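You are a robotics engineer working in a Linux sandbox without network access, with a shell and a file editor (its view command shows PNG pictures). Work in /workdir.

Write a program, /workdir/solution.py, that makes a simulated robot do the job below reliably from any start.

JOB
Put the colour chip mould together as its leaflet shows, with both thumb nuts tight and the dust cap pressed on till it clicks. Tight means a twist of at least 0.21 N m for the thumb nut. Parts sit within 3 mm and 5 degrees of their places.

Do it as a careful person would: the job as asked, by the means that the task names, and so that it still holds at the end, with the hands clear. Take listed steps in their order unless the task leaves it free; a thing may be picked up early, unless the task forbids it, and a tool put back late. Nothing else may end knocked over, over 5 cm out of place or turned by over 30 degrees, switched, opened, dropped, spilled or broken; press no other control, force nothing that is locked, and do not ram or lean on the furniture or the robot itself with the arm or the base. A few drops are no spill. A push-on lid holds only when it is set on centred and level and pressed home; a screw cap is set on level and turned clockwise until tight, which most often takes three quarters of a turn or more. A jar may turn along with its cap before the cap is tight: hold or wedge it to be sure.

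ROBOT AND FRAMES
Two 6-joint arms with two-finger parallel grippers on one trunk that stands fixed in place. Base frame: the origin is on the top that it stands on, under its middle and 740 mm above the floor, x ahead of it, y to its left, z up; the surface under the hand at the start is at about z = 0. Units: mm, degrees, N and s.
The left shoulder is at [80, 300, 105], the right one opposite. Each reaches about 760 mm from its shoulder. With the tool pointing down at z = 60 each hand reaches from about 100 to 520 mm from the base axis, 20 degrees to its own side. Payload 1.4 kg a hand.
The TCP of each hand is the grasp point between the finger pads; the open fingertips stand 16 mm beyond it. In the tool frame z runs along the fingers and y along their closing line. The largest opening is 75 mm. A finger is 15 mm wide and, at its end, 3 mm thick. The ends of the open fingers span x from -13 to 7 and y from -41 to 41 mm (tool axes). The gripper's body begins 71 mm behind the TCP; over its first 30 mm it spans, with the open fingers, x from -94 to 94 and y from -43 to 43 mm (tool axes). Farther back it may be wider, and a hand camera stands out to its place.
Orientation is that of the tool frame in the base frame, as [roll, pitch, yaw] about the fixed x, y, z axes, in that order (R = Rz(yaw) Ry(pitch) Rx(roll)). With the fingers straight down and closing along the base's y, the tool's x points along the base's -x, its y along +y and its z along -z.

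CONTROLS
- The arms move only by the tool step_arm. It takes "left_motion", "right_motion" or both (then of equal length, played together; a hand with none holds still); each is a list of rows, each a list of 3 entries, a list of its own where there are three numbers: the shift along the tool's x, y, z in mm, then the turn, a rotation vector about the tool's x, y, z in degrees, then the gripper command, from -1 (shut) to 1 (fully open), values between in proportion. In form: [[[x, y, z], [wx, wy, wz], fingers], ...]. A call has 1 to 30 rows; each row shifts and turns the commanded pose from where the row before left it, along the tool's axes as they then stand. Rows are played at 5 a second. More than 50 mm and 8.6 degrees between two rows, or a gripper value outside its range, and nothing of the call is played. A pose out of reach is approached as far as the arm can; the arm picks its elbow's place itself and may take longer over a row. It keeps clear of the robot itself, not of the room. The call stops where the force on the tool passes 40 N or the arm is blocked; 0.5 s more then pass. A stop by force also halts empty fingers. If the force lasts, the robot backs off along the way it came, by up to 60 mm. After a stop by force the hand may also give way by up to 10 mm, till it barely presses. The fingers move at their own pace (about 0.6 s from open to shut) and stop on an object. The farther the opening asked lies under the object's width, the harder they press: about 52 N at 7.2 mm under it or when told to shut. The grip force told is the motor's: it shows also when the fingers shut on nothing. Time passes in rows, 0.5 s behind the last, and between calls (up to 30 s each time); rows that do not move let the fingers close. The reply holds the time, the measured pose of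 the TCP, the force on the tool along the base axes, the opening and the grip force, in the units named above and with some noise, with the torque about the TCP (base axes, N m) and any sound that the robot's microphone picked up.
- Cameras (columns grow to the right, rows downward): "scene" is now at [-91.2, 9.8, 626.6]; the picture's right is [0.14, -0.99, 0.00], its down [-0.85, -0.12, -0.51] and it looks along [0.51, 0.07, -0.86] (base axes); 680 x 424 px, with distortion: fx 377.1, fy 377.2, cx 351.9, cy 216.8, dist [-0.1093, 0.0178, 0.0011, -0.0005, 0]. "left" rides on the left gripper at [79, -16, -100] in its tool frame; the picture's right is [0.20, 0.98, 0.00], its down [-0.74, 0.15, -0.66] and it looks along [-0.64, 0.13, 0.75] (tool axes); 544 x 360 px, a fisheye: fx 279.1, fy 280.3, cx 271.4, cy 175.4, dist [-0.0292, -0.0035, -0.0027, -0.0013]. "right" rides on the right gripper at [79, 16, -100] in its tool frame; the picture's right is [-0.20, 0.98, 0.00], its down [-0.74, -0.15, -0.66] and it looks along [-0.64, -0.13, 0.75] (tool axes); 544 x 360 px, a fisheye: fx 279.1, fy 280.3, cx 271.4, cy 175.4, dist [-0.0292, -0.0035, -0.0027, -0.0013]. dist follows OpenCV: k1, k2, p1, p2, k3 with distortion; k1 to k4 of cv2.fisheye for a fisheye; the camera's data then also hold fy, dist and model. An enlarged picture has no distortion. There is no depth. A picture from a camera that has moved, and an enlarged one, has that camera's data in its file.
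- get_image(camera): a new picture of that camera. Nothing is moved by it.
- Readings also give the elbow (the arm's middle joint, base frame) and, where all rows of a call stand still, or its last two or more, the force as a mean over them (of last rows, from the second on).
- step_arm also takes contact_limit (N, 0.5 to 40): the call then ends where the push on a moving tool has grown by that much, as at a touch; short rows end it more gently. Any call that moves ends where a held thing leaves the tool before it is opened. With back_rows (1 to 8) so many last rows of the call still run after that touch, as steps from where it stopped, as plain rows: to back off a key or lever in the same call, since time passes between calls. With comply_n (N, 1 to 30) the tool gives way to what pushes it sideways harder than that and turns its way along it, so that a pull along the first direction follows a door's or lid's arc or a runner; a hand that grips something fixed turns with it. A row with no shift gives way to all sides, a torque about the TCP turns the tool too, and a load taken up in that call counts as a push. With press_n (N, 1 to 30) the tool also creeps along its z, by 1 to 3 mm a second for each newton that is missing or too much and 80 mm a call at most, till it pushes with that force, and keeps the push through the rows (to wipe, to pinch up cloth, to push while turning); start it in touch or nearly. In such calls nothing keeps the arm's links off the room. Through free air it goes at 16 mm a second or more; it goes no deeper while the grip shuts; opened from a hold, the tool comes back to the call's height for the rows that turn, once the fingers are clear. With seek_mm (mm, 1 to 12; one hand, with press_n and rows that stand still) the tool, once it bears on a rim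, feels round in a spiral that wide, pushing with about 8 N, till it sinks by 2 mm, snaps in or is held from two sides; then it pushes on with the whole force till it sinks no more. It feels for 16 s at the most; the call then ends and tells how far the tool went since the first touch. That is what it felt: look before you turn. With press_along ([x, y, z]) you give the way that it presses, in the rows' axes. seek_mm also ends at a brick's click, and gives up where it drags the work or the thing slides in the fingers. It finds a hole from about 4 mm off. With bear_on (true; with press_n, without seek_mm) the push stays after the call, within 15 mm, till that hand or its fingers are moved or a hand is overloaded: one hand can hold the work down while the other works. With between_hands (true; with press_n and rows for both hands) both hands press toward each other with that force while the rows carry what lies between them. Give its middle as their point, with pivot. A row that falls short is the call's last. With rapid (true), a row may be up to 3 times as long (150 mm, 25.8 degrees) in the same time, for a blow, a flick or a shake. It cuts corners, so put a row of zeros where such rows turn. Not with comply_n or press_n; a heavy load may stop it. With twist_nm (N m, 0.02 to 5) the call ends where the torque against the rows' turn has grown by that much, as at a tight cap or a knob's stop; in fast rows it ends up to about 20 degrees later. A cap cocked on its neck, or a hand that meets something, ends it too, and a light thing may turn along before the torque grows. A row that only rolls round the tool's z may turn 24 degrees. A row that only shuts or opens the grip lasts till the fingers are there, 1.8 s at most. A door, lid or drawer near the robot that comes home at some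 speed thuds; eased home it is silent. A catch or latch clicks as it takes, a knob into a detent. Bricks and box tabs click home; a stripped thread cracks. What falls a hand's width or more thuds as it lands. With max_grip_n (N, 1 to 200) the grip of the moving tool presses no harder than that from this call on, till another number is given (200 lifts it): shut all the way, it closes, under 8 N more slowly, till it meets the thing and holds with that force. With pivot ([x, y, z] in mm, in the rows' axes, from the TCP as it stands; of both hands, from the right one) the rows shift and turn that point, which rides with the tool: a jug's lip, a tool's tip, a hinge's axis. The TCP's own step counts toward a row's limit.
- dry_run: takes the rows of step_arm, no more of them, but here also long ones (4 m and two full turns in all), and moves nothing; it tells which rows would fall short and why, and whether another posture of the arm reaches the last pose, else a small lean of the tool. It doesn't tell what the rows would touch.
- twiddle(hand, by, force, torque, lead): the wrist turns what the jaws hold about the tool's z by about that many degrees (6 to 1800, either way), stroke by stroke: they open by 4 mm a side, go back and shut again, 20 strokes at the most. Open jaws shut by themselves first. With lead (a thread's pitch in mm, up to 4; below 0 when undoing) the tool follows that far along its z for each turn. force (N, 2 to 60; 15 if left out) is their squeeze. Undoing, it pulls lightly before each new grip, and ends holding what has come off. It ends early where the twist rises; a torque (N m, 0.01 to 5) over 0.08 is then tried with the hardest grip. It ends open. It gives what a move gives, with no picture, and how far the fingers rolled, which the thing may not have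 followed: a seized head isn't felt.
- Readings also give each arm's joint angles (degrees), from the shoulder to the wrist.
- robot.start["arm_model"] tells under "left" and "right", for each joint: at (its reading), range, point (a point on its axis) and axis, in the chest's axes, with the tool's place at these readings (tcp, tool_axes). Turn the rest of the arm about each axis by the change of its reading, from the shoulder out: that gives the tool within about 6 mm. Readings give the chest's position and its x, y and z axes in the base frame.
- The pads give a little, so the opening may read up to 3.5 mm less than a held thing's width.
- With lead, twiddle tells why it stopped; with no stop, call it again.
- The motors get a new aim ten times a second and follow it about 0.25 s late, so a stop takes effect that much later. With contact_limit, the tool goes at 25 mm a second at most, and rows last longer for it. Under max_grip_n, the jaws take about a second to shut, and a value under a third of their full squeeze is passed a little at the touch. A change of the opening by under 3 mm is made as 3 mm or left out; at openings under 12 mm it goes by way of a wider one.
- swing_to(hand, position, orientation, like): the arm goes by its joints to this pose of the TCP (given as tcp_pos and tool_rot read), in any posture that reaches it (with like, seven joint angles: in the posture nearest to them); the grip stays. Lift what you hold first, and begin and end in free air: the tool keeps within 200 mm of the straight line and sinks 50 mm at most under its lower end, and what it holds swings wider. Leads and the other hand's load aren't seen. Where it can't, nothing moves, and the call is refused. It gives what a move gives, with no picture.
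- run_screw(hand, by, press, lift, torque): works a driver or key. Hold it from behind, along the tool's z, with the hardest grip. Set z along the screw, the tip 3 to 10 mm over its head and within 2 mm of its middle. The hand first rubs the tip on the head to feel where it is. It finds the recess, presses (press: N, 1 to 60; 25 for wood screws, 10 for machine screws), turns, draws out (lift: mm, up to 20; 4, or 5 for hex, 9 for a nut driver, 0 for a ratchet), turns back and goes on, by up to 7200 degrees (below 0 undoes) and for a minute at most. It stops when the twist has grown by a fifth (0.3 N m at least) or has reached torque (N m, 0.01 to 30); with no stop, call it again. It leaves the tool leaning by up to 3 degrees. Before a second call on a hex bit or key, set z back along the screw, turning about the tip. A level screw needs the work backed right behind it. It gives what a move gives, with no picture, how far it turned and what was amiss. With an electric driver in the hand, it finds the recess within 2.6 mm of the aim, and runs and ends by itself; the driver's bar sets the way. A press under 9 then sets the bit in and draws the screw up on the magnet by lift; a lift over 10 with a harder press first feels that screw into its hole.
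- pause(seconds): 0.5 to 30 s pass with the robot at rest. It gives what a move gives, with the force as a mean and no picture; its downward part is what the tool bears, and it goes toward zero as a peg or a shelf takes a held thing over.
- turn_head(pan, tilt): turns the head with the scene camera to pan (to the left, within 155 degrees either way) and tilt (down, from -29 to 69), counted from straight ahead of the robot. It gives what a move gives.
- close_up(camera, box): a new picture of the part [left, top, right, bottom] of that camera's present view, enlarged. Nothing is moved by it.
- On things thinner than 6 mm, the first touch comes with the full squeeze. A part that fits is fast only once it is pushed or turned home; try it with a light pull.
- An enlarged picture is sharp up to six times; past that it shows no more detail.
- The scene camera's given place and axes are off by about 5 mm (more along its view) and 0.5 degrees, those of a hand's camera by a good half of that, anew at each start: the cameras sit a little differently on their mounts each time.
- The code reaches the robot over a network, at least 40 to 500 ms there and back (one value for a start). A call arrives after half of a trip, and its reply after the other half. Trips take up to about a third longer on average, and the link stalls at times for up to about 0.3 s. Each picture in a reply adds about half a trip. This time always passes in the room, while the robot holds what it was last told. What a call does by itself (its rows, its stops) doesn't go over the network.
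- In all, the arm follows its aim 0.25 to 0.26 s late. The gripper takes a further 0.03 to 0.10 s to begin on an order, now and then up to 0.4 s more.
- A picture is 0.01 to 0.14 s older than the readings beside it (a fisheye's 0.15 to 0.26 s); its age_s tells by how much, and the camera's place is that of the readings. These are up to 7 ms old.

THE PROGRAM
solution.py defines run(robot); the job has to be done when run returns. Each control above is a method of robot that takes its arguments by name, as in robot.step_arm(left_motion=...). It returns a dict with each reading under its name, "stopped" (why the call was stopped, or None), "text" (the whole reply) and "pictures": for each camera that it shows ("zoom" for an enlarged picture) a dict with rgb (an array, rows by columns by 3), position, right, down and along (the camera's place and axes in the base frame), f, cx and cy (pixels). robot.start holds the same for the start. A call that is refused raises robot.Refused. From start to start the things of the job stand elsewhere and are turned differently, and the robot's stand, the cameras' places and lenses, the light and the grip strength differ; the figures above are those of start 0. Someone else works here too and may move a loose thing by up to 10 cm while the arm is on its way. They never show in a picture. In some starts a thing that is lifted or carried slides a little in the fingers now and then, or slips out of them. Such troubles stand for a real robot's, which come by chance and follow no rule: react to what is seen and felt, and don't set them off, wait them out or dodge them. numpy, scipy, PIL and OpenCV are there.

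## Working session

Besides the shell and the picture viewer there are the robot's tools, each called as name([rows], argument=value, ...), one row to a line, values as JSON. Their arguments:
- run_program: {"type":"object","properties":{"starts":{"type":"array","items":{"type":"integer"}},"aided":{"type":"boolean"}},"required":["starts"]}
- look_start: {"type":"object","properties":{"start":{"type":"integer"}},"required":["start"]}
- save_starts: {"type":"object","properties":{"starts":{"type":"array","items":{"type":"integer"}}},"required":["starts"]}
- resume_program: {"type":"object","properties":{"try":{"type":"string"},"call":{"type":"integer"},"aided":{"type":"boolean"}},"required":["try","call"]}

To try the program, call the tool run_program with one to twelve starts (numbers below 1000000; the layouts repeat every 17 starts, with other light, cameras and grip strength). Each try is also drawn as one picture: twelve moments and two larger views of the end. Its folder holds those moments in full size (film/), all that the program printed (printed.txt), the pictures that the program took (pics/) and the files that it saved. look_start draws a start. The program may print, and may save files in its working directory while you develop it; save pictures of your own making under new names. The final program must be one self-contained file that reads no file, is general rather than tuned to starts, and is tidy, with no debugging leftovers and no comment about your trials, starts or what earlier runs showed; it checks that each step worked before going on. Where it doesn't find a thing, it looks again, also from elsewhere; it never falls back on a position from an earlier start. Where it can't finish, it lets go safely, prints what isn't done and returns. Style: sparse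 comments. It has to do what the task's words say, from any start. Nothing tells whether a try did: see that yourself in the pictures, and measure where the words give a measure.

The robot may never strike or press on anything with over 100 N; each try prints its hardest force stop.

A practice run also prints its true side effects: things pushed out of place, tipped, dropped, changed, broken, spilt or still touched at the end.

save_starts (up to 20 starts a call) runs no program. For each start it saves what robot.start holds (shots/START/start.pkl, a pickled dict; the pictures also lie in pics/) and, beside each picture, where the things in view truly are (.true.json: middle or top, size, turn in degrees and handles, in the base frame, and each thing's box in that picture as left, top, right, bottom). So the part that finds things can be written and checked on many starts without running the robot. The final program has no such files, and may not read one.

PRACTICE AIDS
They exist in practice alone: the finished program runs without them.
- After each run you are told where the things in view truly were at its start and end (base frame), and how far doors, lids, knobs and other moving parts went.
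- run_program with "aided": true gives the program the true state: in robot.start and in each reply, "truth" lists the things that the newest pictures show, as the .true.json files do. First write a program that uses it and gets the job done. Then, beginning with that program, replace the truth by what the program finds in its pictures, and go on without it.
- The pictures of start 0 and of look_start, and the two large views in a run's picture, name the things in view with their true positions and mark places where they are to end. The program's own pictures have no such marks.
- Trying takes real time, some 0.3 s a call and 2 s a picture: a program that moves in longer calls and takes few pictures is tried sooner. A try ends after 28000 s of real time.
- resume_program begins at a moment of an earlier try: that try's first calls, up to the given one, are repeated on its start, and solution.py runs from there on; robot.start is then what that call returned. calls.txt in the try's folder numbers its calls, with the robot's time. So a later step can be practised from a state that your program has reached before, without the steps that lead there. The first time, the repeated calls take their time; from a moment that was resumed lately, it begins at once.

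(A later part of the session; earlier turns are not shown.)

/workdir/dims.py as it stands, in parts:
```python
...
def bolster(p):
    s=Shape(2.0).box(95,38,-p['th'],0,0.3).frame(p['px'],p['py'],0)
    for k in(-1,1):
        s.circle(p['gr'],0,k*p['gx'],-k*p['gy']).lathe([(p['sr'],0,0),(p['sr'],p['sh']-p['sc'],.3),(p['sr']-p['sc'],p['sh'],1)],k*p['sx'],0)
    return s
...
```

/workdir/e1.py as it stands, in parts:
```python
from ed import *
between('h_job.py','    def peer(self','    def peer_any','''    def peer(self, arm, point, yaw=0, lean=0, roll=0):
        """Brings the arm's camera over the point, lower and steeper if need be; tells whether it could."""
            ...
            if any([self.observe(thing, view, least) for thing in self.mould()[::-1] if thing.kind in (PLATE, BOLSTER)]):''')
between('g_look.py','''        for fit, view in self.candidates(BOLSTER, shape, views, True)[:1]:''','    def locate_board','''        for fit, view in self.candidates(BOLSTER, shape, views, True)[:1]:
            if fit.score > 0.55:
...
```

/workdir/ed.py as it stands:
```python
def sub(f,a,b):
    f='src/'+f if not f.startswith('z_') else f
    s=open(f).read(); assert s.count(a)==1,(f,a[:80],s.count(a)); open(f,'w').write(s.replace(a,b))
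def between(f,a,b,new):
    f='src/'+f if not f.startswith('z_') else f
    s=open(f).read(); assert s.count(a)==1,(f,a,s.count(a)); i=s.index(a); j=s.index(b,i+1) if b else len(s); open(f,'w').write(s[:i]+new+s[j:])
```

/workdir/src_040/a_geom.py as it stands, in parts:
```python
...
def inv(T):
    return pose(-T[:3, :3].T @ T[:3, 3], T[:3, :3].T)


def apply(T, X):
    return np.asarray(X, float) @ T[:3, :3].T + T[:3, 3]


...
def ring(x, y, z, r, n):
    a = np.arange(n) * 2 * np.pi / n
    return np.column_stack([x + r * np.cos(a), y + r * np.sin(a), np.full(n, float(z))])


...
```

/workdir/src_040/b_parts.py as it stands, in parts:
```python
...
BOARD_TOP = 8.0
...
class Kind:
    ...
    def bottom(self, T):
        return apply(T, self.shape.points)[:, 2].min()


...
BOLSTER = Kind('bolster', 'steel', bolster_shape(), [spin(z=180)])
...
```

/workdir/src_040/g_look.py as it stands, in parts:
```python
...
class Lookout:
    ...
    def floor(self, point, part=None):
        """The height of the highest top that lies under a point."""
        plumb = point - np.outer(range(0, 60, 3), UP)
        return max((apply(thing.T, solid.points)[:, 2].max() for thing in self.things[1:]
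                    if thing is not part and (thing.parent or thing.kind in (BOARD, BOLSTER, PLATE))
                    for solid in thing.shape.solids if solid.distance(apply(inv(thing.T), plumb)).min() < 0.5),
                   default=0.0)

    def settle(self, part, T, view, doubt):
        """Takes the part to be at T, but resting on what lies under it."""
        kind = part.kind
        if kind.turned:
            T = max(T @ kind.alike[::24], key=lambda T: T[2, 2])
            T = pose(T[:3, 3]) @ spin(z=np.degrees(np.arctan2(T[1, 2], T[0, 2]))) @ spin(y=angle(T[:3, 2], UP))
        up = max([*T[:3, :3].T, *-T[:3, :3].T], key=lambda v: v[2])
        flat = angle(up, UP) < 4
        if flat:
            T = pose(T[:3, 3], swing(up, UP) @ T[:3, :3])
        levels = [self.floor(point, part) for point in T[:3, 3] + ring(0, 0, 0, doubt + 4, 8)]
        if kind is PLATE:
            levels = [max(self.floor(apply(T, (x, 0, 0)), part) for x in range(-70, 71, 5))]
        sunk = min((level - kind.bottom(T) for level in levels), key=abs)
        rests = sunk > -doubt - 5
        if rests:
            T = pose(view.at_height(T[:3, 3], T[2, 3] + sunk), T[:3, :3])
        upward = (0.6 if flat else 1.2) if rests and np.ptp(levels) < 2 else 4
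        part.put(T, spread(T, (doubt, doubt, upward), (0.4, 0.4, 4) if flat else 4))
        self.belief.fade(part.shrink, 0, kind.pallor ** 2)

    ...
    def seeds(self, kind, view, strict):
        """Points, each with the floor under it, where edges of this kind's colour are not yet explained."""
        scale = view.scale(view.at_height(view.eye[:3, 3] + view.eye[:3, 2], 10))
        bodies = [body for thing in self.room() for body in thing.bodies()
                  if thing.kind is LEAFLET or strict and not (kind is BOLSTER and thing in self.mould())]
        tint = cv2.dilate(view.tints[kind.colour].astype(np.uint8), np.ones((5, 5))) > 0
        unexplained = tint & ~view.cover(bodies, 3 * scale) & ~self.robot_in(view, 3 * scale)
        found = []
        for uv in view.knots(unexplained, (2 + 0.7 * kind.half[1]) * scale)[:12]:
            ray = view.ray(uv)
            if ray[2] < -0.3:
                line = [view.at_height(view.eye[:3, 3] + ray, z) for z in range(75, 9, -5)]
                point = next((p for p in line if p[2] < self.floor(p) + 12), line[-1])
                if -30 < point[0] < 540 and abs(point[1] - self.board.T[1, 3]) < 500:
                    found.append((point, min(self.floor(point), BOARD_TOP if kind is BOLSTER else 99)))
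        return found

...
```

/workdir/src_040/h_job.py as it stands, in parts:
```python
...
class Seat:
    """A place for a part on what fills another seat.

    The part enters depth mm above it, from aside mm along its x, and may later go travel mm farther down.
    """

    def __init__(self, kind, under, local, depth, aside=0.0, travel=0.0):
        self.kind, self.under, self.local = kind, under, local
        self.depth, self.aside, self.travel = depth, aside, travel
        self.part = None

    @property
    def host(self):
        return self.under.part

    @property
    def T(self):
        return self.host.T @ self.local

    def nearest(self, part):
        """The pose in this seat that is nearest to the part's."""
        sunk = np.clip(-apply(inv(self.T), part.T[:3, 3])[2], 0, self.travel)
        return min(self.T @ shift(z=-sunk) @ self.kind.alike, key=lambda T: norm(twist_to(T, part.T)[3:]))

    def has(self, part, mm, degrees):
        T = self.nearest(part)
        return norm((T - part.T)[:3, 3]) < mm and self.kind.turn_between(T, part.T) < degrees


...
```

```bash
cd /workdir && awk '$1>=470 && $1<=920' runs/040_start171/log.txt | cut -c1-210 | grep -v "  go " | head -150
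```

```text
  473   o25 fingers score 0.88 seen 239 sur 14 d [ 0.  -2.2  0.6] [-1.2  0.  -0.3] at [238.7 -83.  142.1] 
  474   o26 bolster score 0.84 seen 870 sur 2 d [-7.2 -9.8 -4. ] [-1.9  1.8  1.4] at [244.6 -47.4  26.1] TRUE [245 -35  42] t0 y-90.0
  475   grip right 40 -> 39.9 0.0
  480   o27 fingers score 0.82 seen 189 sur 16 d [ 0.  -0.9  0.3] [ 0.2 -0.3 -0.3] at [238.4 -77.8 163. ] 
  480   o28 bolster score 0.80 seen 918 sur 9 d [-1.4 -1.7  0. ] [-0.5  0.5  0.1] at [250.6 -39.4  30.1] TRUE [245 -35  42] t0 y-90.0
  481   grip right 15 -> 15.0 0.0
  485   o29 fingers score 0.84 seen 101 sur 79 d [-1.3 -1.4  0.3] [ 0.3 -0.2 -0.1] at [224.4 -91.6 123.7] 
  485   o30 bolster score 0.79 seen 943 sur 4 d [ 1.3  0.4 -0.4] [ 0.1  0.2 -0.3] at [253.2 -37.2  29.7] TRUE [245 -35  42] t0 y-90.0
  487   grip right 55 -> 54.9 0.1
  492   o31 fingers score 0.89 seen 246 sur 2 d [ 0.  -0.1  0.1] [-0.1  0.1 -0. ] at [212.1 -69.3 149.1] 
  492   o32 bolster score 0.83 seen 961 sur 9 d [ 2.9 -2.  -0.6] [-0.3 -0.5 -0.3] at [254.9 -39.7  29.5] TRUE [245 -35  42] t0 y-90.0
  492 CAL right [-0.1 -0.6  0.2 -2.   0.2  1.2  0.2  0.  -0.   0.  -0.2  0.   0.   0.1  0.   0.6  0.3  0.6 -2.5  1.2 -1.3  0.2 -0.4 -0.  -0.5 -0.9  1.8 -0.7  0.9  0.3]
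  492 STATE setting in the runner block 84
  495 plan runner block left cost 28.2 from [199.6 271.9  31. ] z [ -0.  -0. -10.] to [251.  -38.   49.6] z [ -0.  -0. -10.] seat 0 [32, 32]
  512   grip left 45.0 -> 45.1 0.1
  515   o33 kit board score 0.96 seen 248 sur 0 d [ 0.8  1.2 -1.9] [ 0.2  0.1 -0. ] at [324.4 -36.3  -1.9] 
  515   o34 runner block score 0.81 seen 243 sur 7 d [-0.4 -5.7  7.2] [-0.1 -0.4 -0.1] at [199.4 265.1  19.7] TRUE [189 270  21] t0 y-165.0
  515   o35 polish runner block 0.81 [199.4 265.1  19.7] axis [-0.  0. 10.] TRUE [189 270  21] t0 y-165.0
  516   o36 runner block score 0.81 seen 243 sur 0 d [ 0.3 -0.6 -1.3] [-0.2 -0.1 -0. ] at [199.3 265.2  19.7] TRUE [189 270  21] t0 y-165.0
  518 plan runner block left cost 26.9 from [200. 262.  39.] z [-0.7  2.5 -9.7] to [248.1 -38.1  49.3] z [ 2.6 -0.  -9.7] seat 0 [32, 32]
  519   grip left 32 -> 31.8 0.1
  523   o37 runner block score 0.92 seen 237 sur 7 d [ 0.8  0.5 -0.2] [0.7 0.4 0.1] at [199.9 266.2  20.7] TRUE [189 270  21] t0 y-165.0
  530   grip left 0 -> 19.6 52.3
  534   o38 runner block score 0.92 seen 175 sur 2 d [ 0.4  0.6 -0.6] [ 0.3  0.2 -0.1] at [201.6 265.   60.3] TRUE [191 269  61] t0 y-165.0
  534   held [-0.3  0.4 17.9] axis [ 14.5   0.1 -55.4]
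  549   o39 runner block score 0.73 seen 175 sur 3 d [-0.7 -0.3 -2.3] [ 0.1 -0.3 -0.1] at [248.5 -36.1  90. ] TRUE [242 -33  92] t1 y90.0
  549   held [-0.8  0.5 18.9] axis [ 14.2   0.2 -55.5]
  550   o40 bolster score 0.78 seen 970 sur 4 d [1.  0.8 0.4] [ 0.4 -0.1  0.3] at [252.7 -37.5  30.6] TRUE [245 -35  42] t0 y-90.0
  558   o41 runner block score 0.81 seen 173 sur 3 d [ 0.1 -0.   0.6] [-0.2  1.2  0. ] at [251.3 -39.6  49.1] TRUE [244 -35  50] t1 y90.0
  558   held [-0.1  0.4 17.6] axis [ 15.4  -0.  -55.2]
  558   o42 bolster score 0.75 seen 432 sur 4 d [ 0.6 -0.5 -0.3] [0.1 0.3 0.1] at [252.2 -39.3  29.8] TRUE [245 -35  42] t0 y-90.0
  565   height 13.8 off [1.  0.2] F [0.6, 0.4, -1.6]
  568   height 8.4 off [-1.   0.6] F [-0.2, 0.3, -1.4]
  571   height 0.6 off [-0.9 -0.8] F [-0.9, -2.9, 1.4]
  571   height 0.6 off [-0.9 -0.8] F [-0.9, -2.9, 1.4]
  576   grip left 32 -> 31.5 0.1
  579   o43 bolster score 0.74 seen 792 sur 2 d [-0.8  0.1  0.7] [ 0.  -0.  -0.1] at [251.  -39.1  30.9] TRUE [245 -35  42] t0 y-90.0
  579   o44 runner block score 0.82 seen 204 sur 3 d [-0.  -1.3 -1.5] [ 0.8  0.6 -0.2] at [251.3 -40.5  29.7] TRUE [245 -36  31] t0 y90.0
  579 INSTALLED runner block [-0.7 -0.2 -0.  -0.   0.  -0.1] clock 187.7 call 125
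  579 STATE setting in the cavity insert 125
  581 plan cavity insert left cost 22.3 from [112.8  51.2  31.2] z [ 0.1 -1.3 -9.9] to [251.2  -7.3  49.3] z [-0.  -1.3 -9.9] seat 0 [54, 54]
  581 plan cavity insert left cost 22.2 from [325.3 116.6  39.2] z [ 1.2 -0.6 -9.9] to [251.2  -7.3  49.3] z [-0.  -1.3 -9.9] seat 0 [54, 54]
  595   grip left 67.0 -> 66.5 0.0
  597   o45 cavity insert score 0.13 seen 277 sur 0 d [ 0.5  0.1 -0.6] [ 0.3 -0.6 -0.2] at [328.9 115.2  20.4] TRUE [340 185  21] t0 y156.0
  597   o46 polish cavity insert 0.31 [346.2 132.1  22.6] axis [  0.6   0.2 -10. ] TRUE [340 185  21] t0 y156.0
  597 TROUBLE the cavity insert is not where it was call 133 in ['install', 'approach', 'inspect']
  599   grip left 75 -> 74.5 0.0
  601 plan cavity insert left cost 21.2 from [112.8  51.2  31.2] z [ 0.1 -1.3 -9.9] to [251.2  -7.3  49.3] z [-0.  -1.3 -9.9] seat 0 [54, 54]
  606   grip left 67.0 -> 66.5 0.0
  608   o47 cavity insert score 0.85 seen 364 sur 1 d [ 1.5 -0.6  0.6] [-0.9  0.5 -0.3] at [114.5  47.3  13.6] TRUE [107  52  13] t0 y94.0
  608   o48 polish cavity insert 0.85 [114.5  47.3  13.6] axis [ 0.1  0.1 10. ] TRUE [107  52  13] t0 y94.0
  608   o49 cavity insert score 0.85 seen 364 sur 2 d [-0.1  0.4  0.6] [-0.5  0.5 -0. ] at [114.5  47.3  13.6] TRUE [107  52  13] t0 y94.0
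  610 plan cavity insert left cost 20.4 from [114.7  51.2  31.2] z [ 0.  -1.3 -9.9] to [251.2  -7.3  49.3] z [-0.  -1.3 -9.9] seat 0 [54, 54]
  611   grip left 54 -> 53.5 0.0
  615   o50 cavity insert score 0.89 seen 320 sur 1 d [ 0.7 -0.2  0.2] [ 0.1 -0.   0.2] at [115.5  47.5  13.2] TRUE [107  52  13] t0 y94.0
  619   grip left 0 -> 41.6 52.0
  625   o51 cavity insert score 0.87 seen 294 sur 2 d [ 0.4 -0.1 -0.3] [0.  0.2 0.2] at [115.1  47.8  55.6] TRUE [107  52  55] t1 y94.0
  625   held [-0.2  0.3 19. ] axis [ -7.8   0.1 -56.8]
  628   STOPPED stopped in row 6 (left hand): the held thing left the tool; the commanded pose is now the measured one
  628 TROUBLE the left arm was stopped: stopped in row 6 (left hand): the held thing left the tool; the commanded pose is now the measured one call 153 in ['install', 'insert', 'travel', 'reach', 'trace', 'trac
  629   grip left 0 -> 0.0 40.2
  650   o52 cavity insert score 0.90 seen 362 sur 0 d [-0. -0. -0.] [ 0.2 -0.2  0. ] at [140.8  23.6  13. ] TRUE [134  28  13] t0 y77.0
  650   o53 cavity insert score 0.90 seen 367 sur 0 d [-0.4 -0.2  0.6] [ 0.  -0.  -0.1] at [345.8 180.9  21.6] TRUE [340 185  21] t0 y156.0
  650 scan cavity insert 2 [[141.0, 24.0, 13.0], [346.0, 181.0, 21.0]]
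  651 plan cavity insert right cost 21.9 from [140.   20.2  31.2] z [ 0.3  1.3 -9.9] to [251.3 -14.2  49.3] z [-0.   1.3 -9.9] seat 0 [54, 54]
  651 plan cavity insert left cost 29.2 from [343.1 182.4  39.2] z [ 1.2 -0.5 -9.9] to [251.2  -7.3  49.3] z [-0.  -1.3 -9.9] seat 0 [54, 54]
  664   grip right 67.0 -> 66.8 0.0
  666   o54 kit board score 0.87 seen 443 sur 1 d [-2.4  2.8  0.3] [0.1 0.2 0.2] at [323.2 -33.5   0.3] TRUE [315 -35  12] t0 y-90.0
  666   o55 cavity insert score 0.83 seen 316 sur 1 d [1.4 3.4 0.3] [-1.   0.3 -0.2] at [142.3  26.9  13.3] TRUE [134  28  13] t0 y77.0
  667   o56 polish cavity insert 0.81 [142.1  26.9  13.4] axis [ 0.2  0.1 10. ] TRUE [134  28  13] t0 y77.0
  667   o57 cavity insert score 0.82 seen 316 sur 2 d [ 0.1 -0.2  0.3] [-0.6  0.1 -0.3] at [142.3  26.9  13.3] TRUE [134  28  13] t0 y77.0
  667 plan cavity insert right cost 20.1 from [141.6  24.2  31.3] z [ 0.3  1.2 -9.9] to [251.5 -14.3  49.2] z [-0.   1.3 -9.9] seat 0 [54, 54]
  670   grip right 54 -> 53.9 0.1
  674   o58 cavity insert score 0.86 seen 311 sur 11 d [ 0.7 -0.2  1.1] [ 0.9 -0.  -0.2] at [143.   27.2  14.1] TRUE [134  28  13] t0 y77.0
  680   grip right 0 -> 41.6 52.1
  686   o59 cavity insert score 0.89 seen 270 sur 2 d [0.4 0.8 0.3] [-0.2  0.6  0.2] at [142.2  25.8  55. ] TRUE [134  28  54] t1 y77.0
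  686   held [-2.6 -0.2 17.9] axis [ -7.7  -0.5 -56.8]
  697   o60 cavity insert score 0.80 seen 276 sur 1 d [ 0.1  0.4 -0.4] [ 0.9  0.1 -0.1] at [249.4  -7.8  98.8] TRUE [242  -5  99] t1 y90.0
  697   held [-2.8 -0.2 18.2] axis [ -6.8  -0.6 -56.9]
  697   o61 bolster score 0.92 seen 403 sur 1 d [-0.4  0.5 -0.2] [ 0.1  0.  -0.2] at [251.1 -38.9  29.8] TRUE [245 -35  42] t0 y-90.0
  703   o62 cavity insert score 0.83 seen 268 sur 0 d [-0.  -0.1  0.2] [-0.1  0.1 -0. ] at [249.4  -8.1  64.6] TRUE [242  -6  65] t1 y90.0
  703   held [-2.7 -0.2 18.1] axis [ -6.9  -0.7 -56.9]
  703   o63 bolster score 0.87 seen 272 sur 4 d [ 0.8  1.2 -0.1] [-0.1  0.2 -0.1] at [252.1 -38.1  29.9] TRUE [245 -35  42] t0 y-90.0
  715   height 13.3 off [-0.2  0.6] F [0.5, 0.1, -3.1]
  718   height 12.5 off [0.1 0.6] F [1.2, 1.5, 1.3]
  718   stir 3.5
  729   height 12.6 off [-1.1 -1. ] F [-0.7, -1.6, -3.5]
  738   o64 cavity insert score 0.83 seen 269 sur 0 d [ 0.  0. -0.] [ 0. -0. -0.] at [250.7  -9.1  64.3] TRUE [245  -7  64] t2 y90.0
  738   held [-2.6 -0.2 18. ] axis [ -6.9  -0.6 -56.9]
  738   o65 bolster score 0.85 seen 288 sur 3 d [-1.3 -0.5  0.1] [-0.1  0.1  0.2] at [250.6 -38.9  30.1] TRUE [245 -35  42] t0 y-90.0
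  751   height 14.1 off [-2.1  0.5] F [-0.8, 0.5, -3.0]
  754   height 12.4 off [-1.2  0.5] F [0.6, 1.1, 1.8]
  757   height 12.4 off [-1.1  0.7] F [0.8, 1.3, 2.3]
  757   stir 3.5
  772   height 7.8 off [-1.1 -0.8] F [-1.3, -0.9, -3.6]
  776   height 0.4 off [-1.2 -1.3] F [0.0, 0.2, -0.7]
  776   height 0.4 off [-1.2 -1.3] F [0.0, 0.2, -0.7]
  781   grip right 54 -> 53.9 0.0
  785   o66 bolster score 0.87 seen 551 sur 4 d [-0.9  0.7  0.4] [ 0.1  0.1 -0. ] at [250.5 -37.7  30.4] TRUE [245 -35  42] t0 y-90.0
  785   o67 cavity insert score 0.74 seen 239 sur 28 d [-0.8 -4.6  0.2] [-0.9  2.4 -0.4] at [250.1 -14.1  31.2] TRUE [245 -10  31] t0 y90.0
  785 NOT SEATED cavity insert [-2.6  0.5 -1.8  2.4  0.9 -0.4] clock 311.7 call 221
  789   o68 bolster score 0.87 seen 522 sur 9 d [ 2.4 -0.7 -0.4] [ 0.2  0.  -0.4] at [253.2 -39.   29.7] TRUE [245 -35  42] t0 y-90.0
  789   o69 cavity insert score 0.85 seen 214 sur 13 d [ 0.2 -3.2 -0.9] [0.9 0.1 0.2] at [251.9 -13.7  30.2] TRUE [245 -10  31] t0 y90.0
  789 NOT SEATED cavity insert [-2.1 -1.  -2.4  0.1 -0.8  0.2] clock 314.7 call 224
  795   o70 bolster score 0.84 seen 612 sur 9 d [-2.3 -1.  -0.5] [-0.3  0.4  0.2] at [249.3 -40.1  29.7] TRUE [245 -35  42] t0 y-90.0
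  795   o71 cavity insert score 0.86 seen 225 sur 16 d [-0.1 -4.2  0.4] [ 0.3 -0.5  0.1] at [250.9 -15.   31.5] TRUE [245 -10  31] t0 y90.0
  795 NOT SEATED cavity insert [-2.1  0.6 -2.1 -0.5 -0.2  0.1] clock 319.2 call 227
  804   o72 bolster score 0.81 seen 635 sur 15 d [ 3.8 -0.5  0.3] [-0.2 -0.5 -0.4] at [254.8 -40.   30.5] TRUE [245 -35  42] t0 y-90.0
  804   o73 cavity insert score 0.79 seen 263 sur 34 d [-2.6 -4.3  3.2] [ 0.3  1.9 -0. ] at [249.1 -15.5  34.3] TRUE [245 -10  31] t0 y90.0
  804 NOT SEATED cavity insert [-4.1  1.   0.7  1.8 -0.3 -0. ] clock 327.5 call 231
  804 plan cavity insert right cost 22.7 from [251.3 -18.9  50.1] z [-0.3  1.3 -9.9] to [251.8 -14.8  49.4] z [-0.   1.3 -9.9] seat 0 [54, 54]
  805 plan cavity insert left cost 34.7 from [343.2 182.1  39.2] z [ 1.2 -0.5 -9.9] to [251.8  -8.   49.4] z [-0.  -1.3 -9.9] seat 0 [54, 54]
  813   grip right 67.0 -> 66.8 0.0
  814   o74 cavity insert score 0.86 seen 213 sur 2 d [-0.5  3.6 -1.7] [ 1.  -1.8  0.4] at [250.2 -11.9  30.2] TRUE [245 -10  31] t0 y90.0
  815   o75 polish cavity insert 0.86 [250.2 -11.9  30.2] axis [ 0.  -0.2 10. ] TRUE [245 -10  31] t0 y90.0
  815   o76 cavity insert score 0.71 seen 214 sur 57 d [  0.9   7.6 -12.4] [0.7 0.7 0. ] at [250.  -12.7  31. ] TRUE [245 -10  31] t0 y90.0
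  815 TROUBLE the cavity insert is not where it was call 235 in ['install', 'approach', 'inspect']
  817   grip right 75 -> 74.9 0.1
  819 plan cavity insert left cost 29.2 from [343.2 182.1  39.2] z [ 1.2 -0.5 -9.9] to [251.8  -8.   49.4] z [-0.  -1.3 -9.9] seat 0 [54, 54]
  837   grip left 67.0 -> 66.8 0.0
  838   o77 cavity insert score 0.82 seen 275 sur 2 d [ 4.3 -2.5 -0.1] [-0.2 -1.   0.3] at [350.6 178.2  20.9] TRUE [340 185  21] t0 y156.0
  839   o78 polish cavity insert 0.82 [350.6 178.2  20.9] axis [-0.2  0.  10. ] TRUE [340 185  21] t0 y156.0
  839   o79 cavity insert score 0.81 seen 275 sur 3 d [-0.  0. -0.] [-0.2 -0.8 -0. ] at [350.5 178.3  21. ] TRUE [340 185  21] t0 y156.0
  840 plan cavity insert left cost 28.4 from [346.3 179.8  39.1] z [ 1.3 -0.5 -9.9] to [251.8  -7.9  49.4] z [-0.  -1.3 -9.9] seat 0 [54, 54]
  842   grip left 54 -> 53.9 0.0
  845   o80 cavity insert score 0.81 seen 272 sur 1 d [ 0.9 -0.1 -0.8] [-0.1  0.1 -0.1] at [350.4 178.2  20.1] TRUE [340 185  21] t0 y156.0
  853   grip left 0 -> 41.6 52.5
  858   o81 cavity insert score 0.88 seen 277 sur 1 d [ 0.7  0.1 -0.8] [ 0.3  0.7 -0.2] at [349.6 179.8  61.3] TRUE [339 186  62] t1 y157.0
  858   held [-1.4  0.2 18.5] axis [ -8.3  -0.  -56.7]
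  870   o82 cavity insert score 0.85 seen 280 sur 0 d [ 0.2 -0.7 -0.7] [-0.5  0.1  0. ] at [251.7  -7.   96.8] TRUE [245  -1  97] t1 y90.0
  870   held [-1.5  0.3 18.7] axis [ -7.8  -0.  -56.8]
  870   o83 bolster score 0.82 seen 643 sur 2 d [-0.3 -0.4  0.1] [-0.2  0.2 -0. ] at [251.6 -40.2  30.3] TRUE [245 -35  42] t0 y-90.0
  879   o84 cavity insert score 0.86 seen 274 sur 5 d [-0.   0.1 -0. ] [ 0.3  0.5 -0.1] at [251.8  -7.6  62.7] TRUE [245  -2  62] t1 y90.0
  879   held [-1.2  0.2 18.3] axis [ -8.1   0.4 -56.7]
  879   o85 bolster score 0.78 seen 449 sur 1 d [ 0.1 -0.8 -0.3] [ 0.  -0.  -0.1] at [251.8 -40.7  29.9] TRUE [245 -35  42] t0 y-90.0
  905   height 23.2 off [1.9 1.5] F [0.4, 3.4, 29.9]
  908   height 20.3 off [1.9 1.6] F [-0.3, 3.7, 30.8]
  911   height 19.6 off [2.3 1.9] F [-0.4, 4.7, 31.9]
  911   stir 3.5
```

```bash
cd /workdir && awk '$1>=500 && $1<=660' runs/040_start174/log.txt | cut -c1-190 | grep -v "  grip " | head -48; echo ======; awk '$1>=790 && $1<=930' runs/040_start177/log.txt | cut -c1-190 | grep -v "  grip " | head -60
```

```text
  504   o39 runner block score 0.81 seen 233 sur 0 d [ 0.2  0.8 -0.9] [0.4 0.  0. ] at [248.9  16.4  96. ] TRUE [247  13  98] t1 y91.0
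  504   held [-2.1 -0.3 17.4] axis [ -6.6   0.2 -56.9]
  504   o40 bolster score 0.89 seen 555 sur 2 d [-0.6 -0.7 -0.1] [-0.1  0.3 -0.2] at [246.3  16.5  30. ] TRUE [245  15  42] t0 y-90.0
  509   go [246.7  13.1  67.1] miss [-0.  -0.6 -0.9] [-0.3  0.2  0.1] lag [ 1.4  1.3 -0.4]
  511   o41 runner block score 0.76 seen 209 sur 1 d [ 0.1  0.7 -0.8] [-0.2 -0.2 -0.1] at [247.8  15.9  48. ] TRUE [246  12  50] t1 y90.0
  511   held [-2.1 -0.3 17.4] axis [ -6.9   0.3 -56.9]
  511   o42 bolster score 0.81 seen 416 sur 4 d [-0.2 -0.1  0.1] [0.2 0.2 0.1] at [246.7  17.1  30.1] TRUE [245  15  42] t0 y-90.0
  513   go [246.8  13.2  64.1] miss [-0.1 -0.1 -0.3] [-0.4  0.1 -0. ] lag [ 1.4  1.3 -0.4]
  515   go [246.8  13.2  62.6] miss [-0.  -0.2 -0.3] [-0.4 -0.  -0.1] lag [ 1.4  1.3 -0.4]
  515   height 14.1 off [-0.3 -0. ] F [0.0, -0.6, -1.2]
  517   height 6.1 off [-0.1  0.8] F [1.5, 2.9, -0.8]
  521   height 0.5 off [-0.5  0.5] F [-0.9, 0.7, 3.5]
  521   height 0.5 off [-0.5  0.5] F [-0.9, 0.7, 3.5]
  531   o43 bolster score 0.88 seen 714 sur 1 d [-0.7  0.  -0.1] [-0.1  0.   0. ] at [246.3  17.4  29.9] TRUE [245  15  42] t0 y-90.0
  531   o44 runner block score 0.74 seen 203 sur 9 d [-0.3 -0.9 -4.4] [ 0.4 -0.1  1.1] at [246.3  16.7  26.6] TRUE [245  11  31] t0 y91.0
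  531 NOT SEATED runner block [-1.3  0.3 -3.3 -0.1 -0.4  1.1] clock 173.7 call 117
  535   o45 bolster score 0.88 seen 727 sur 4 d [ 2.1 -0.3  0. ] [ 0.1 -0.1 -0.3] at [248.7  17.1  30.1] TRUE [245  15  42] t0 y-90.0
  535   o46 runner block score 0.82 seen 207 sur 15 d [ 1.3 -2.1 -2.7] [-0.6 -1.4  0.4] at [248.2  15.   28.3] TRUE [245  11  31] t0 y91.0
  535 NOT SEATED runner block [-2.2 -1.2 -2.  -1.3  0.6  0.4] clock 176.5 call 120
  540   o47 bolster score 0.84 seen 743 sur 12 d [-1.2 -0.4 -0.9] [-0.4  0.3  0.1] at [245.7  16.6  29.1] TRUE [245  15  42] t0 y-90.0
  540   o48 runner block score 0.80 seen 213 sur 21 d [-0.6 -2.9 -1.8] [-1.7  1.1  1.9] at [246.1  14.   29.2] TRUE [245  11  31] t0 y91.0
  540 NOT SEATED runner block [-2.1  0.8 -2.1  1.1  1.7  1.8] clock 181.2 call 123
  549   o49 bolster score 0.91 seen 672 sur 9 d [2.1 1.4 0.6] [ 0.1 -0.5 -0.1] at [248.8  18.3  30.6] TRUE [245  15  42] t0 y-90.0
  549   o50 runner block score 0.81 seen 204 sur 24 d [ 1.5 -3.7 -2.3] [0.6 0.1 1.4] at [248.3  13.7  28.8] TRUE [245  11  31] t0 y91.0
  549 NOT SEATED runner block [-3.4 -0.2 -0.7  0.  -0.6  1.4] clock 189.4 call 127
  550 plan runner block right cost 21.0 from [243.7  13.6  48.5] z [ 1.3  0.1 -9.9] to [243.5  17.2  49.2] z [ 1.3  0.  -9.9] seat 0 [32, 32]
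  554   o51 runner block score 0.83 seen 208 sur 0 d [ 1.2  0.2 -1.3] [-0.6 -0.4 -0. ] at [248.3  14.1  29.1] TRUE [245  11  31] t0 y91.0
  555   o52 polish runner block 0.83 [248.3  14.1  29. ] axis [-0. -0. 10.] TRUE [245  11  31] t0 y91.0
  555   o53 runner block score 0.81 seen 209 sur 48 d [  8.3  -0.9 -13.3] [-0.4  0.3 -0. ] at [247.7  14.1  29.9] TRUE [245  11  31] t0 y91.0
  555 TROUBLE the runner block is not where it was call 131 in ['install', 'approach', 'inspect']
  594 scan runner block 11 []
  608   o54 polish runner block 0.62 [156.5  -9.2  33. ] axis [10.   0.  -0.5] TRUE [245  11  31] t0 y91.0
  608   o55 polish runner block 0.60 [391.9  27.   21.1] axis [ 1.2 -0.9 -9.9] TRUE [245  11  31] t0 y91.0
  609   o56 runner block score 0.52 seen 235 sur 0 d [ 0.  -1.4 -2.5] [-0.  -0.  -0.1] at [156.  -13.3  26.5] TRUE [245  11  31] t0 y91.0
  614 plan runner block left cost 66.1 from [156.  -10.7  37. ] z [ 0.  -1.3 -9.9] to [326.1 166.1  38.8] z [ 1.3  0.  -9.9] seat None [38, 38]
  627   o57 kit board score 0.87 seen 129 sur 0 d [ 1.8 -1.4  0.4] [-0.1 -0.  -0.2] at [316.1  14.6   0.4] TRUE [315  15  12] t0 y-90.0
  628   o58 runner block score 0.30 seen 179 sur 6 d [-7.2 -2.2 -1.8] [-1.1  0.4  0.3] at [148.8 -15.2  25.4] TRUE [245  11  31] t0 y91.0
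  629   o59 polish runner block 0.53 [152.6 -31.8  21.8] axis [9.9 0.1 1.5] TRUE [245  11  31] t0 y91.0
  629 TROUBLE the runner block is not where it was call 167 in ['install', 'approach', 'inspect']
======
  791   height 12.3 off [-3.6  1.5] F [0.4, 0.3, -0.1]
  798   go [ 247.2 -117.7   81.7] miss [-0.1  0.9 -0.3] [-2.2 -1.4 -0. ] lag [-6.1  6.   6.7]
  799   o64 cavity insert score 0.87 seen 270 sur 0 d [ 0.1  0.3 -0.5] [ 0.  -0.   0.1] at [ 248.8 -115.3   63.4] TRUE [ 247 -115   63] t2 y-90.0
  799   held [-0.2  0.1 17.4] axis [ -2.   -1.5 -57.2]
  799   o65 bolster score 0.84 seen 414 sur 1 d [-0.3 -0.1 -0.2] [-0.   0.1  0. ] at [247.2 -85.1  30.2] TRUE [245 -85  42] t0 y-90.0
  807   go [ 247.1 -117.7   66.7] miss [ 0.8 -0.5  2.3] [-1.7 -1.7 -0.1] lag [-5.8  5.8  3.7]
  810   go [ 247.1 -113.8   64.7] miss [ 0.6 -0.7 -0.2] [-1.9 -1.6  0.1] lag [-6.7  7.5  4.1]
  811   go [ 247.1 -113.8   63.2] miss [0.2 0.3 0.8] [-1.8 -1.6  0.1] lag [-6.7  7.5  4.1]
  811   height 15.3 off [-0.1  0.7] F [0.6, -0.8, -3.1]
  814   height 12.3 off [-0.6  1.3] F [-0.4, 0.4, 1.9]
  817   height 12.1 off [-0.7  1.3] F [0.3, 0.2, 3.8]
  817   stir 3.5
  828   height 12.3 off [-0.   1.7] F [-1.5, -1.5, -1.5]
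  834   go [ 245.9 -117.7   81.7] miss [ 0.4  0.7 -1.1] [-2.5 -1.4 -0.2] lag [-6.4  6.7  6. ]
  835   o66 cavity insert score 0.88 seen 276 sur 0 d [ 0.1  0.3 -0.5] [ 0.1 -0.   0.1] at [ 248.1 -115.7   62.7] TRUE [ 246 -116   62] t3 y-90.0
  835   held [-0.2  0.  17.4] axis [ -1.9  -1.5 -57.2]
  835   o67 bolster score 0.80 seen 417 sur 1 d [-0.2 -0.1  0.3] [ 0.   0.1 -0. ] at [247.1 -85.   30.6] TRUE [245 -85  42] t0 y-90.0
  840   go [ 245.8 -117.6   66.7] miss [ 1.1 -0.4  1.4] [-2.  -1.6 -0.1] lag [-6.6  6.4  3.6]
  844   go [ 245.7 -113.7   64.7] miss [-0.  -0.6 -0.8] [-2.2 -1.5  0. ] lag [-7.   8.4  4.9]
  845   go [ 245.7 -113.7   63.2] miss [0.3 0.  1. ] [-2.2 -1.5  0. ] lag [-7.   8.4  4.9]
  845   height 15.5 off [ 0.3 -0.6] F [-0.5, -0.3, -2.4]
  848   height 12.3 off [-2.3  0.5] F [0.3, -0.1, 0.5]
  851   height 12.2 off [-2.4  0.5] F [0.3, -0.3, 3.0]
  851   stir 3.5
  862   height 7.8 off [-2. -2.] F [-0.5, -0.8, -3.1]
  866   height 1.5 off [-2.2 -1.3] F [0.1, -0.1, 2.1]
  868   height 1.4 off [-2.1 -1.1] F [-0.6, 0.1, 2.2]
  868   height 1.4 off [-2.1 -1.1] F [-0.6, 0.1, 2.2]
  877   o68 bolster score 0.89 seen 669 sur 0 d [ 0.3  0.4 -0.2] [0.  0.  0.1] at [247.6 -84.4  30.1] TRUE [245 -85  42] t0 y-90.0
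  877   o69 cavity insert score 0.87 seen 213 sur 14 d [ 0.3  3.6 -0.1] [-0.4  0.7  0.1] at [ 247.9 -109.6   31.3] TRUE [ 245 -110   31] t0 y-90.0
  877 NOT SEATED cavity insert [-2.2  0.   2.  -0.6 -0.4  0. ] clock 378.8 call 280
  882   o70 bolster score 0.87 seen 792 sur 4 d [ 0.9 -0.6  0. ] [ 0.2  0.  -0.1] at [248.5 -85.2  30.3] TRUE [245 -85  42] t0 y-90.0
  882   o71 cavity insert score 0.88 seen 263 sur 12 d [0.  3.2 0.8] [0.6 0.3 0.4] at [ 248.1 -110.4   32. ] TRUE [ 245 -110   31] t0 y-90.0
  882 NOT SEATED cavity insert [-2.2 -0.8  2.4 -0.3  0.6  0.4] clock 381.9 call 284
  887   o72 bolster score 0.88 seen 617 sur 18 d [-2.5  0.9 -0.5] [-0.4  0.4  0.2] at [245.5 -84.1  29.7] TRUE [245 -85  42] t0 y-90.0
  887   o73 cavity insert score 0.86 seen 246 sur 12 d [0.4 3.6 0.3] [ 0.1 -0.4  0.2] at [ 247.9 -109.6   31.5] TRUE [ 245 -110   31] t0 y-90.0
  887 NOT SEATED cavity insert [-1.7  0.6  2.8  0.4  0.2  0.2] clock 386.2 call 287
  895   o74 bolster score 0.89 seen 666 sur 18 d [ 1.8 -3.1 -0.4] [-0.2 -0.5 -0.3] at [249.1 -87.5  29.8] TRUE [245 -85  42] t0 y-90.0
  896   o75 cavity insert score 0.89 seen 252 sur 17 d [0.3 3.2 0.4] [0.3 0.  0.4] at [ 247.5 -111.2   31.6] TRUE [ 245 -110   31] t0 y-90.0
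  896 NOT SEATED cavity insert [-2.7  0.3  0.9 -0.1  0.3  0.3] clock 394.1 call 291
  900 plan cavity insert right cost 52.4 from [ 84.9 -49.8  22.2] z [-3.2 -3.8 -8.7] to [243.8  95.   30.2] z [-4.3  2.5 -8.7] seat None [48, 48]
  914 plan cavity insert right cost 53.4 from [ 84.9 -49.8  22.2] z [-3.2 -3.8 -8.7] to [243.8  95.   30.2] z [-4.3  2.5 -8.7] seat None [48, 48]
  915 plan cavity insert right cost 21.8 from [ 247.4 -112.8   50.6] z [ -0.    0.1 -10. ] to [ 247.  -115.4   49.7] z [ -0.  -0. -10.] seat 1 [54, 54]
  925   o76 cavity insert score 0.88 seen 244 sur 0 d [-0.5  2.1 -0.5] [-0.4  0.7  0.2] at [ 246.8 -109.6   31.6] TRUE [ 245 -110   31] t0 y-90.0
  925   o77 polish cavity insert 0.88 [ 246.8 -109.6   31.6] axis [ 0.1  0.  10. ] TRUE [ 245 -110   31] t0 y-90.0
  926   o78 cavity insert score 0.85 seen 265 sur 43 d [  0.7   5.5 -11.2] [-0.4  0.6 -0.1] at [ 246.8 -109.8   32. ] TRUE [ 245 -110   31] t0 y-90.0
  926 TROUBLE the cavity insert is not where it was call 312 in ['install', 'approach', 'inspect']
```

```bash
cd /workdir && awk '$1>=1300 && $1<=1660' runs/040_start177/log.txt | cut -c1-170 | grep -v -E "  grip |  go |bolster" | head -90
```

```text
 1307   height 8.6 off [-3.3  0.2] F [-0.4, -1.0, -2.3]
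 1310   height 3.6 off [-3.7  0.8] F [1.9, -2.4, 1.9]
 1312   height 3.1 off [-3.5  0. ] F [0.2, -1.6, 2.7]
 1312   stir 2
 1321   height 3.4 off [-2.1 -0. ] F [0.0, -0.2, 2.1]
 1321   stir 2
 1330   height 3.2 off [-2.4  0.2] F [-0.7, 1.4, 1.8]
 1330   stir 2
 1339   height 3.2 off [-2.2 -0.2] F [-0.7, 0.1, 4.6]
 1349   o113 cavity insert score 0.82 seen 268 sur 0 d [ 0.4 -3.2 -2.9] [-0.1 -0.  -0. ] at [ 247.7 -120.4   62.4] TRUE [ 247 -120   60] t1 y-90.0
 1349   held [-2.8 -0.2 18.3] axis [-13.8  -0.2 -55.6]
 1358   height 16.0 off [2.1 0.8] F [0.9, -2.1, -0.7]
 1361   height 15.5 off [ 2.3 -0.3] F [1.5, -1.1, 1.5]
 1361   stir 3.5
 1369   height 10.2 off [-0.9 -0.5] F [-0.7, -0.4, -2.9]
 1372   height 4.4 off [-1.6 -1. ] F [1.6, -2.3, 0.8]
 1374   height 3.9 off [-1.7 -0.8] F [1.0, -1.5, 3.6]
 1374   stir 2
 1383   height 3.8 off [-0.6 -0.4] F [-0.4, 0.5, -0.4]
 1383   stir 2
 1392   height 3.4 off [-0.7 -0.3] F [0.6, 0.3, 1.9]
 1392   stir 2
 1400   height 3.1 off [-0.7 -0.8] F [-0.6, 1.4, 3.3]
 1408   o115 cavity insert score 0.85 seen 269 sur 0 d [ 0.5 -3.5 -3.2] [-0.2  0.   0. ] at [ 246.9 -117.2   61.6] TRUE [ 246 -116   60] t2 y-90.0
 1408   held [-2.9 -0.2 18.3] axis [-13.5  -0.1 -55.7]
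 1418   height 14.2 off [0.1 0.1] F [1.2, -0.4, -2.3]
 1421   height 7.0 off [-1.  0.] F [0.0, -1.3, -3.3]
 1424   height 4.0 off [-1.  -0.4] F [1.9, -1.2, -0.4]
 1426   height 3.9 off [-1.1 -0.1] F [1.0, -0.9, -0.3]
 1426   stir 2
 1439   height 4.0 off [-1.4  0.4] F [-0.7, -0.2, -2.5]
 1439   stir 2
 1452   height 4.1 off [-0.   0.1] F [2.0, -0.5, -0.5]
 1452   stir 2
 1465   height 3.5 off [-0. -0.] F [0.1, 0.1, 1.0]
 1477   o117 cavity insert score 0.84 seen 269 sur 0 d [ 0.5 -3.4 -3.2] [-0.1  0.1 -0. ] at [ 248.  -117.5   62.3] TRUE [ 246 -117   60] t2 y-90.0
 1478   held [-3.  -0.2 18.4] axis [-13.4  -0.1 -55.7]
 1487   height 14.2 off [-1.7  0.6] F [-0.1, -0.2, -3.2]
 1489   height 9.2 off [-1.5  0.4] F [0.0, -0.2, -2.7]
 1491   height 3.9 off [-2.3  0.6] F [0.2, -0.9, -2.0]
 1493   height 3.6 off [-2.2  0.6] F [1.0, -1.0, 1.2]
 1493   stir 2
 1500   height 3.6 off [-1.3  0.4] F [0.9, 0.1, 0.2]
 1500   stir 2
 1507   height 2.8 off [-1.6  0.6] F [-1.1, 2.5, 0.5]
 1507   stir 2
 1514   height 2.5 off [-1.2  0.1] F [0.7, 0.5, 4.2]
 1521   o119 cavity insert score 0.87 seen 269 sur 0 d [ 0.5 -3.4 -3.2] [-0.  0. -0.] at [ 244.8 -118.9   62.3] TRUE [ 244 -118   60] t1 y-90.0
 1521   held [-3.  -0.2 18.4] axis [-13.4  -0.1 -55.7]
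 1529   height 15.7 off [ 0.7 -1.1] F [0.1, -2.3, -1.6]
 1531   height 15.3 off [ 0.6 -1.6] F [0.4, -0.8, 0.8]
 1531   stir 3.5
 1538   height 15.4 off [-1.1 -1.4] F [0.9, -1.9, -1.5]
 1544   o121 cavity insert score 0.87 seen 269 sur 0 d [ 0.5 -3.5 -3.2] [-0.1  0.  -0. ] at [ 245.5 -114.8   61.8] TRUE [ 243 -115   60] t1 y-91.0
 1544   held [-3.  -0.2 18.4] axis [-13.3  -0.  -55.7]
 1554   height 14.3 off [-1.3  0.5] F [-0.4, -3.5, -3.3]
 1556   height 7.6 off [-1.4  0.1] F [-0.7, -3.2, -2.7]
 1559   height 3.5 off [-1.3  0.1] F [2.0, -3.4, 1.9]
 1561   height 3.4 off [-1.3  0.2] F [1.1, -3.3, 0.7]
 1561   stir 2
 1569   height 3.6 off [-1.4  0.4] F [0.8, -2.2, -1.1]
 1569   stir 2
 1578   height 3.4 off [-1.4  0.5] F [0.9, -1.1, 1.0]
 1578   stir 2
 1586   height 3.1 off [-1.1  0.3] F [-0.6, 1.0, 0.4]
 1595   o123 cavity insert score 0.85 seen 268 sur 0 d [ 0.4 -3.2 -3.1] [ 0.1  0.  -0. ] at [ 246.8 -119.1   63.6] TRUE [ 247 -118   62] t1 y-90.0
 1595   held [-2.9 -0.2 18.3] axis [-13.4  -0.  -55.7]
 1604   height 16.3 off [ 2.4 -0.1] F [1.3, -1.5, -2.3]
 1606   height 15.8 off [ 2.5 -0.6] F [0.6, -1.0, 1.7]
 1606   stir 3.5
 1613   height 14.7 off [0.8 0.8] F [0.5, -1.9, -1.3]
 1614 TROUBLE the cavity insert does not go in call 599 in ['install', 'insert']
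 1649   o126 cavity insert score 0.87 seen 225 sur 10 d [ 0.7  1.9 -1.1] [ 0.7 -0.7  0.1] at [ 247.2 -110.    31. ] TRUE [ 245 -112   31] t0 y-90.0
 1649 NOT SEATED cavity insert [-0.3 -0.5  2.8  0.6  0.7  0.1] clock 841.5 call 620
 1653   o128 cavity insert score 0.88 seen 237 sur 8 d [-0.   1.4  0.2] [ 0.1 -0.3  0. ] at [ 247.1 -110.2   32.4] TRUE [ 245 -112   31] t0 y-90.0
 1653 NOT SEATED cavity insert [-0.1  0.2  3.2  0.3  0.1  0. ] clock 846.0 call 623
 1659   o130 cavity insert score 0.92 seen 240 sur 7 d [ 0.4  1.1 -0.6] [ 0.3 -0.4  0.1] at [ 246.9 -111.7   31.6] TRUE [ 245 -112   31] t0 y-90.0
 1659 INSTALLED cavity insert [-0.5 -0.3  0.   0.   0.   0. ] clock 853.9 call 627
 1659 STATE setting in the core pin 627
 1660 plan core pin left cost 19.9 from [458.1 151.   40.8] z [ 1.3 -0.3 -9.9] to [232.9 -46.1  62.7] z [ 1.3 -0.3 -9.9] seat 0 [22, 22]
```

```bash
cd /workdir && python3 - <<'E'
from ed import *
sub('g_look.py','''    def settle(self, part, T, view, doubt):''','''    def floors(self, point, part=None):
        """The heights that a part may rest at here: the top under the point, and the bottom of the pocket."""
        top = self.floor(point, part)
        pocket = self.bolster and (np.abs(apply(inv(self.bolster.T), (*point[:2], top))) < (47, 22, 8)).all()
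        return [top, top - 12] if pocket else [top]

    def settle(self, part, T, view, doubt):''')
sub('g_look.py','''        levels = [self.floor(point, part) for point in T[:3, 3] + ring(0, 0, 0, doubt + 4, 8)]''',
'''        levels = [level for point in T[:3, 3] + ring(0, 0, 0, doubt + 4, 8) for level in self.floors(point, part)]''')
sub('g_look.py','''        rests = sunk > -doubt - 5
''','''        rests = abs(sunk) < doubt + 5 or kind.bottom(T) < min(BOARD_TOP, *levels)
''')
sub('g_look.py','''                    found.append((point, min(self.floor(point), BOARD_TOP if kind is BOLSTER else 99)))''',
'''                    levels = [min(self.floor(point), BOARD_TOP)] if kind is BOLSTER else self.floors(point)
                    found += [(point, level) for level in levels]''')
between('h_job.py','''    The part enters depth mm''','''    @property
    def host''','''    The part enters depth mm above it, from aside mm along its x. Later it may go travel mm farther down,
    and till its neighbours are in it may lie play mm off along x.
    """

    def __init__(self, kind, under, local, depth, aside=0.0, travel=0.0, play=0.0):
        self.kind, self.under, self.local = kind, under, local
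        self.depth, self.aside, self.travel, self.play = depth, aside, travel, play
        self.part = None

''')
E
sed -n 1,45p src/h_job.py; cat ed.py
```

```text
# ---------------------------------------------------------------- handling

class Seat:
    """A place for a part on what fills another seat.

    The part enters depth mm above it, from aside mm along its x. Later it may go travel mm farther down,
    and till its neighbours are in it may lie play mm off along x.
    """

    def __init__(self, kind, under, local, depth, aside=0.0, travel=0.0, play=0.0):
        self.kind, self.under, self.local = kind, under, local
        self.depth, self.aside, self.travel, self.play = depth, aside, travel, play
        self.part = None

    @property
    def host(self):
        return self.under.part

    @property
    def T(self):
        return self.host.T @ self.local

    def nearest(self, part):
        """The pose in this seat that is nearest to the part's."""
        sunk = np.clip(-apply(inv(self.T), part.T[:3, 3])[2], 0, self.travel)
        return min(self.T @ shift(z=-sunk) @ self.kind.alike, key=lambda T: norm(twist_to(T, part.T)[3:]))

    def has(self, part, mm, degrees):
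        T = self.nearest(part)
        return norm((T - part.T)[:3, 3]) < mm and self.kind.turn_between(T, part.T) < degrees


class Hands(Lookout):
    """Takes parts and sets them into their seats."""

    def __init__(self, robot):
        super().__init__(robot)
        self.planner = Planner(self.arms, self.room)
        self.parked, self.calibrated, self.attempt = set(), set(), None

    def travel(self, arm, goal, least_lift=0):
        self.parked.discard(arm)
        for leg in self.planner.path(arm, goal, least_lift):
def sub(f,a,b):
    f='src/'+f if not f.startswith('z_') else f
    s=open(f).read(); assert s.count(a)==1,(f,a[:80],s.count(a)); open(f,'w').write(s.replace(a,b))
def between(f,a,b,new):
    f='src/'+f if not f.startswith('z_') else f
    s=open(f).read(); assert s.count(a)==1,(f,a,s.count(a)); i=s.index(a); j=s.index(b,i+1) if b else len(s); open(f,'w').write(s[:i]+new+s[j:])
```

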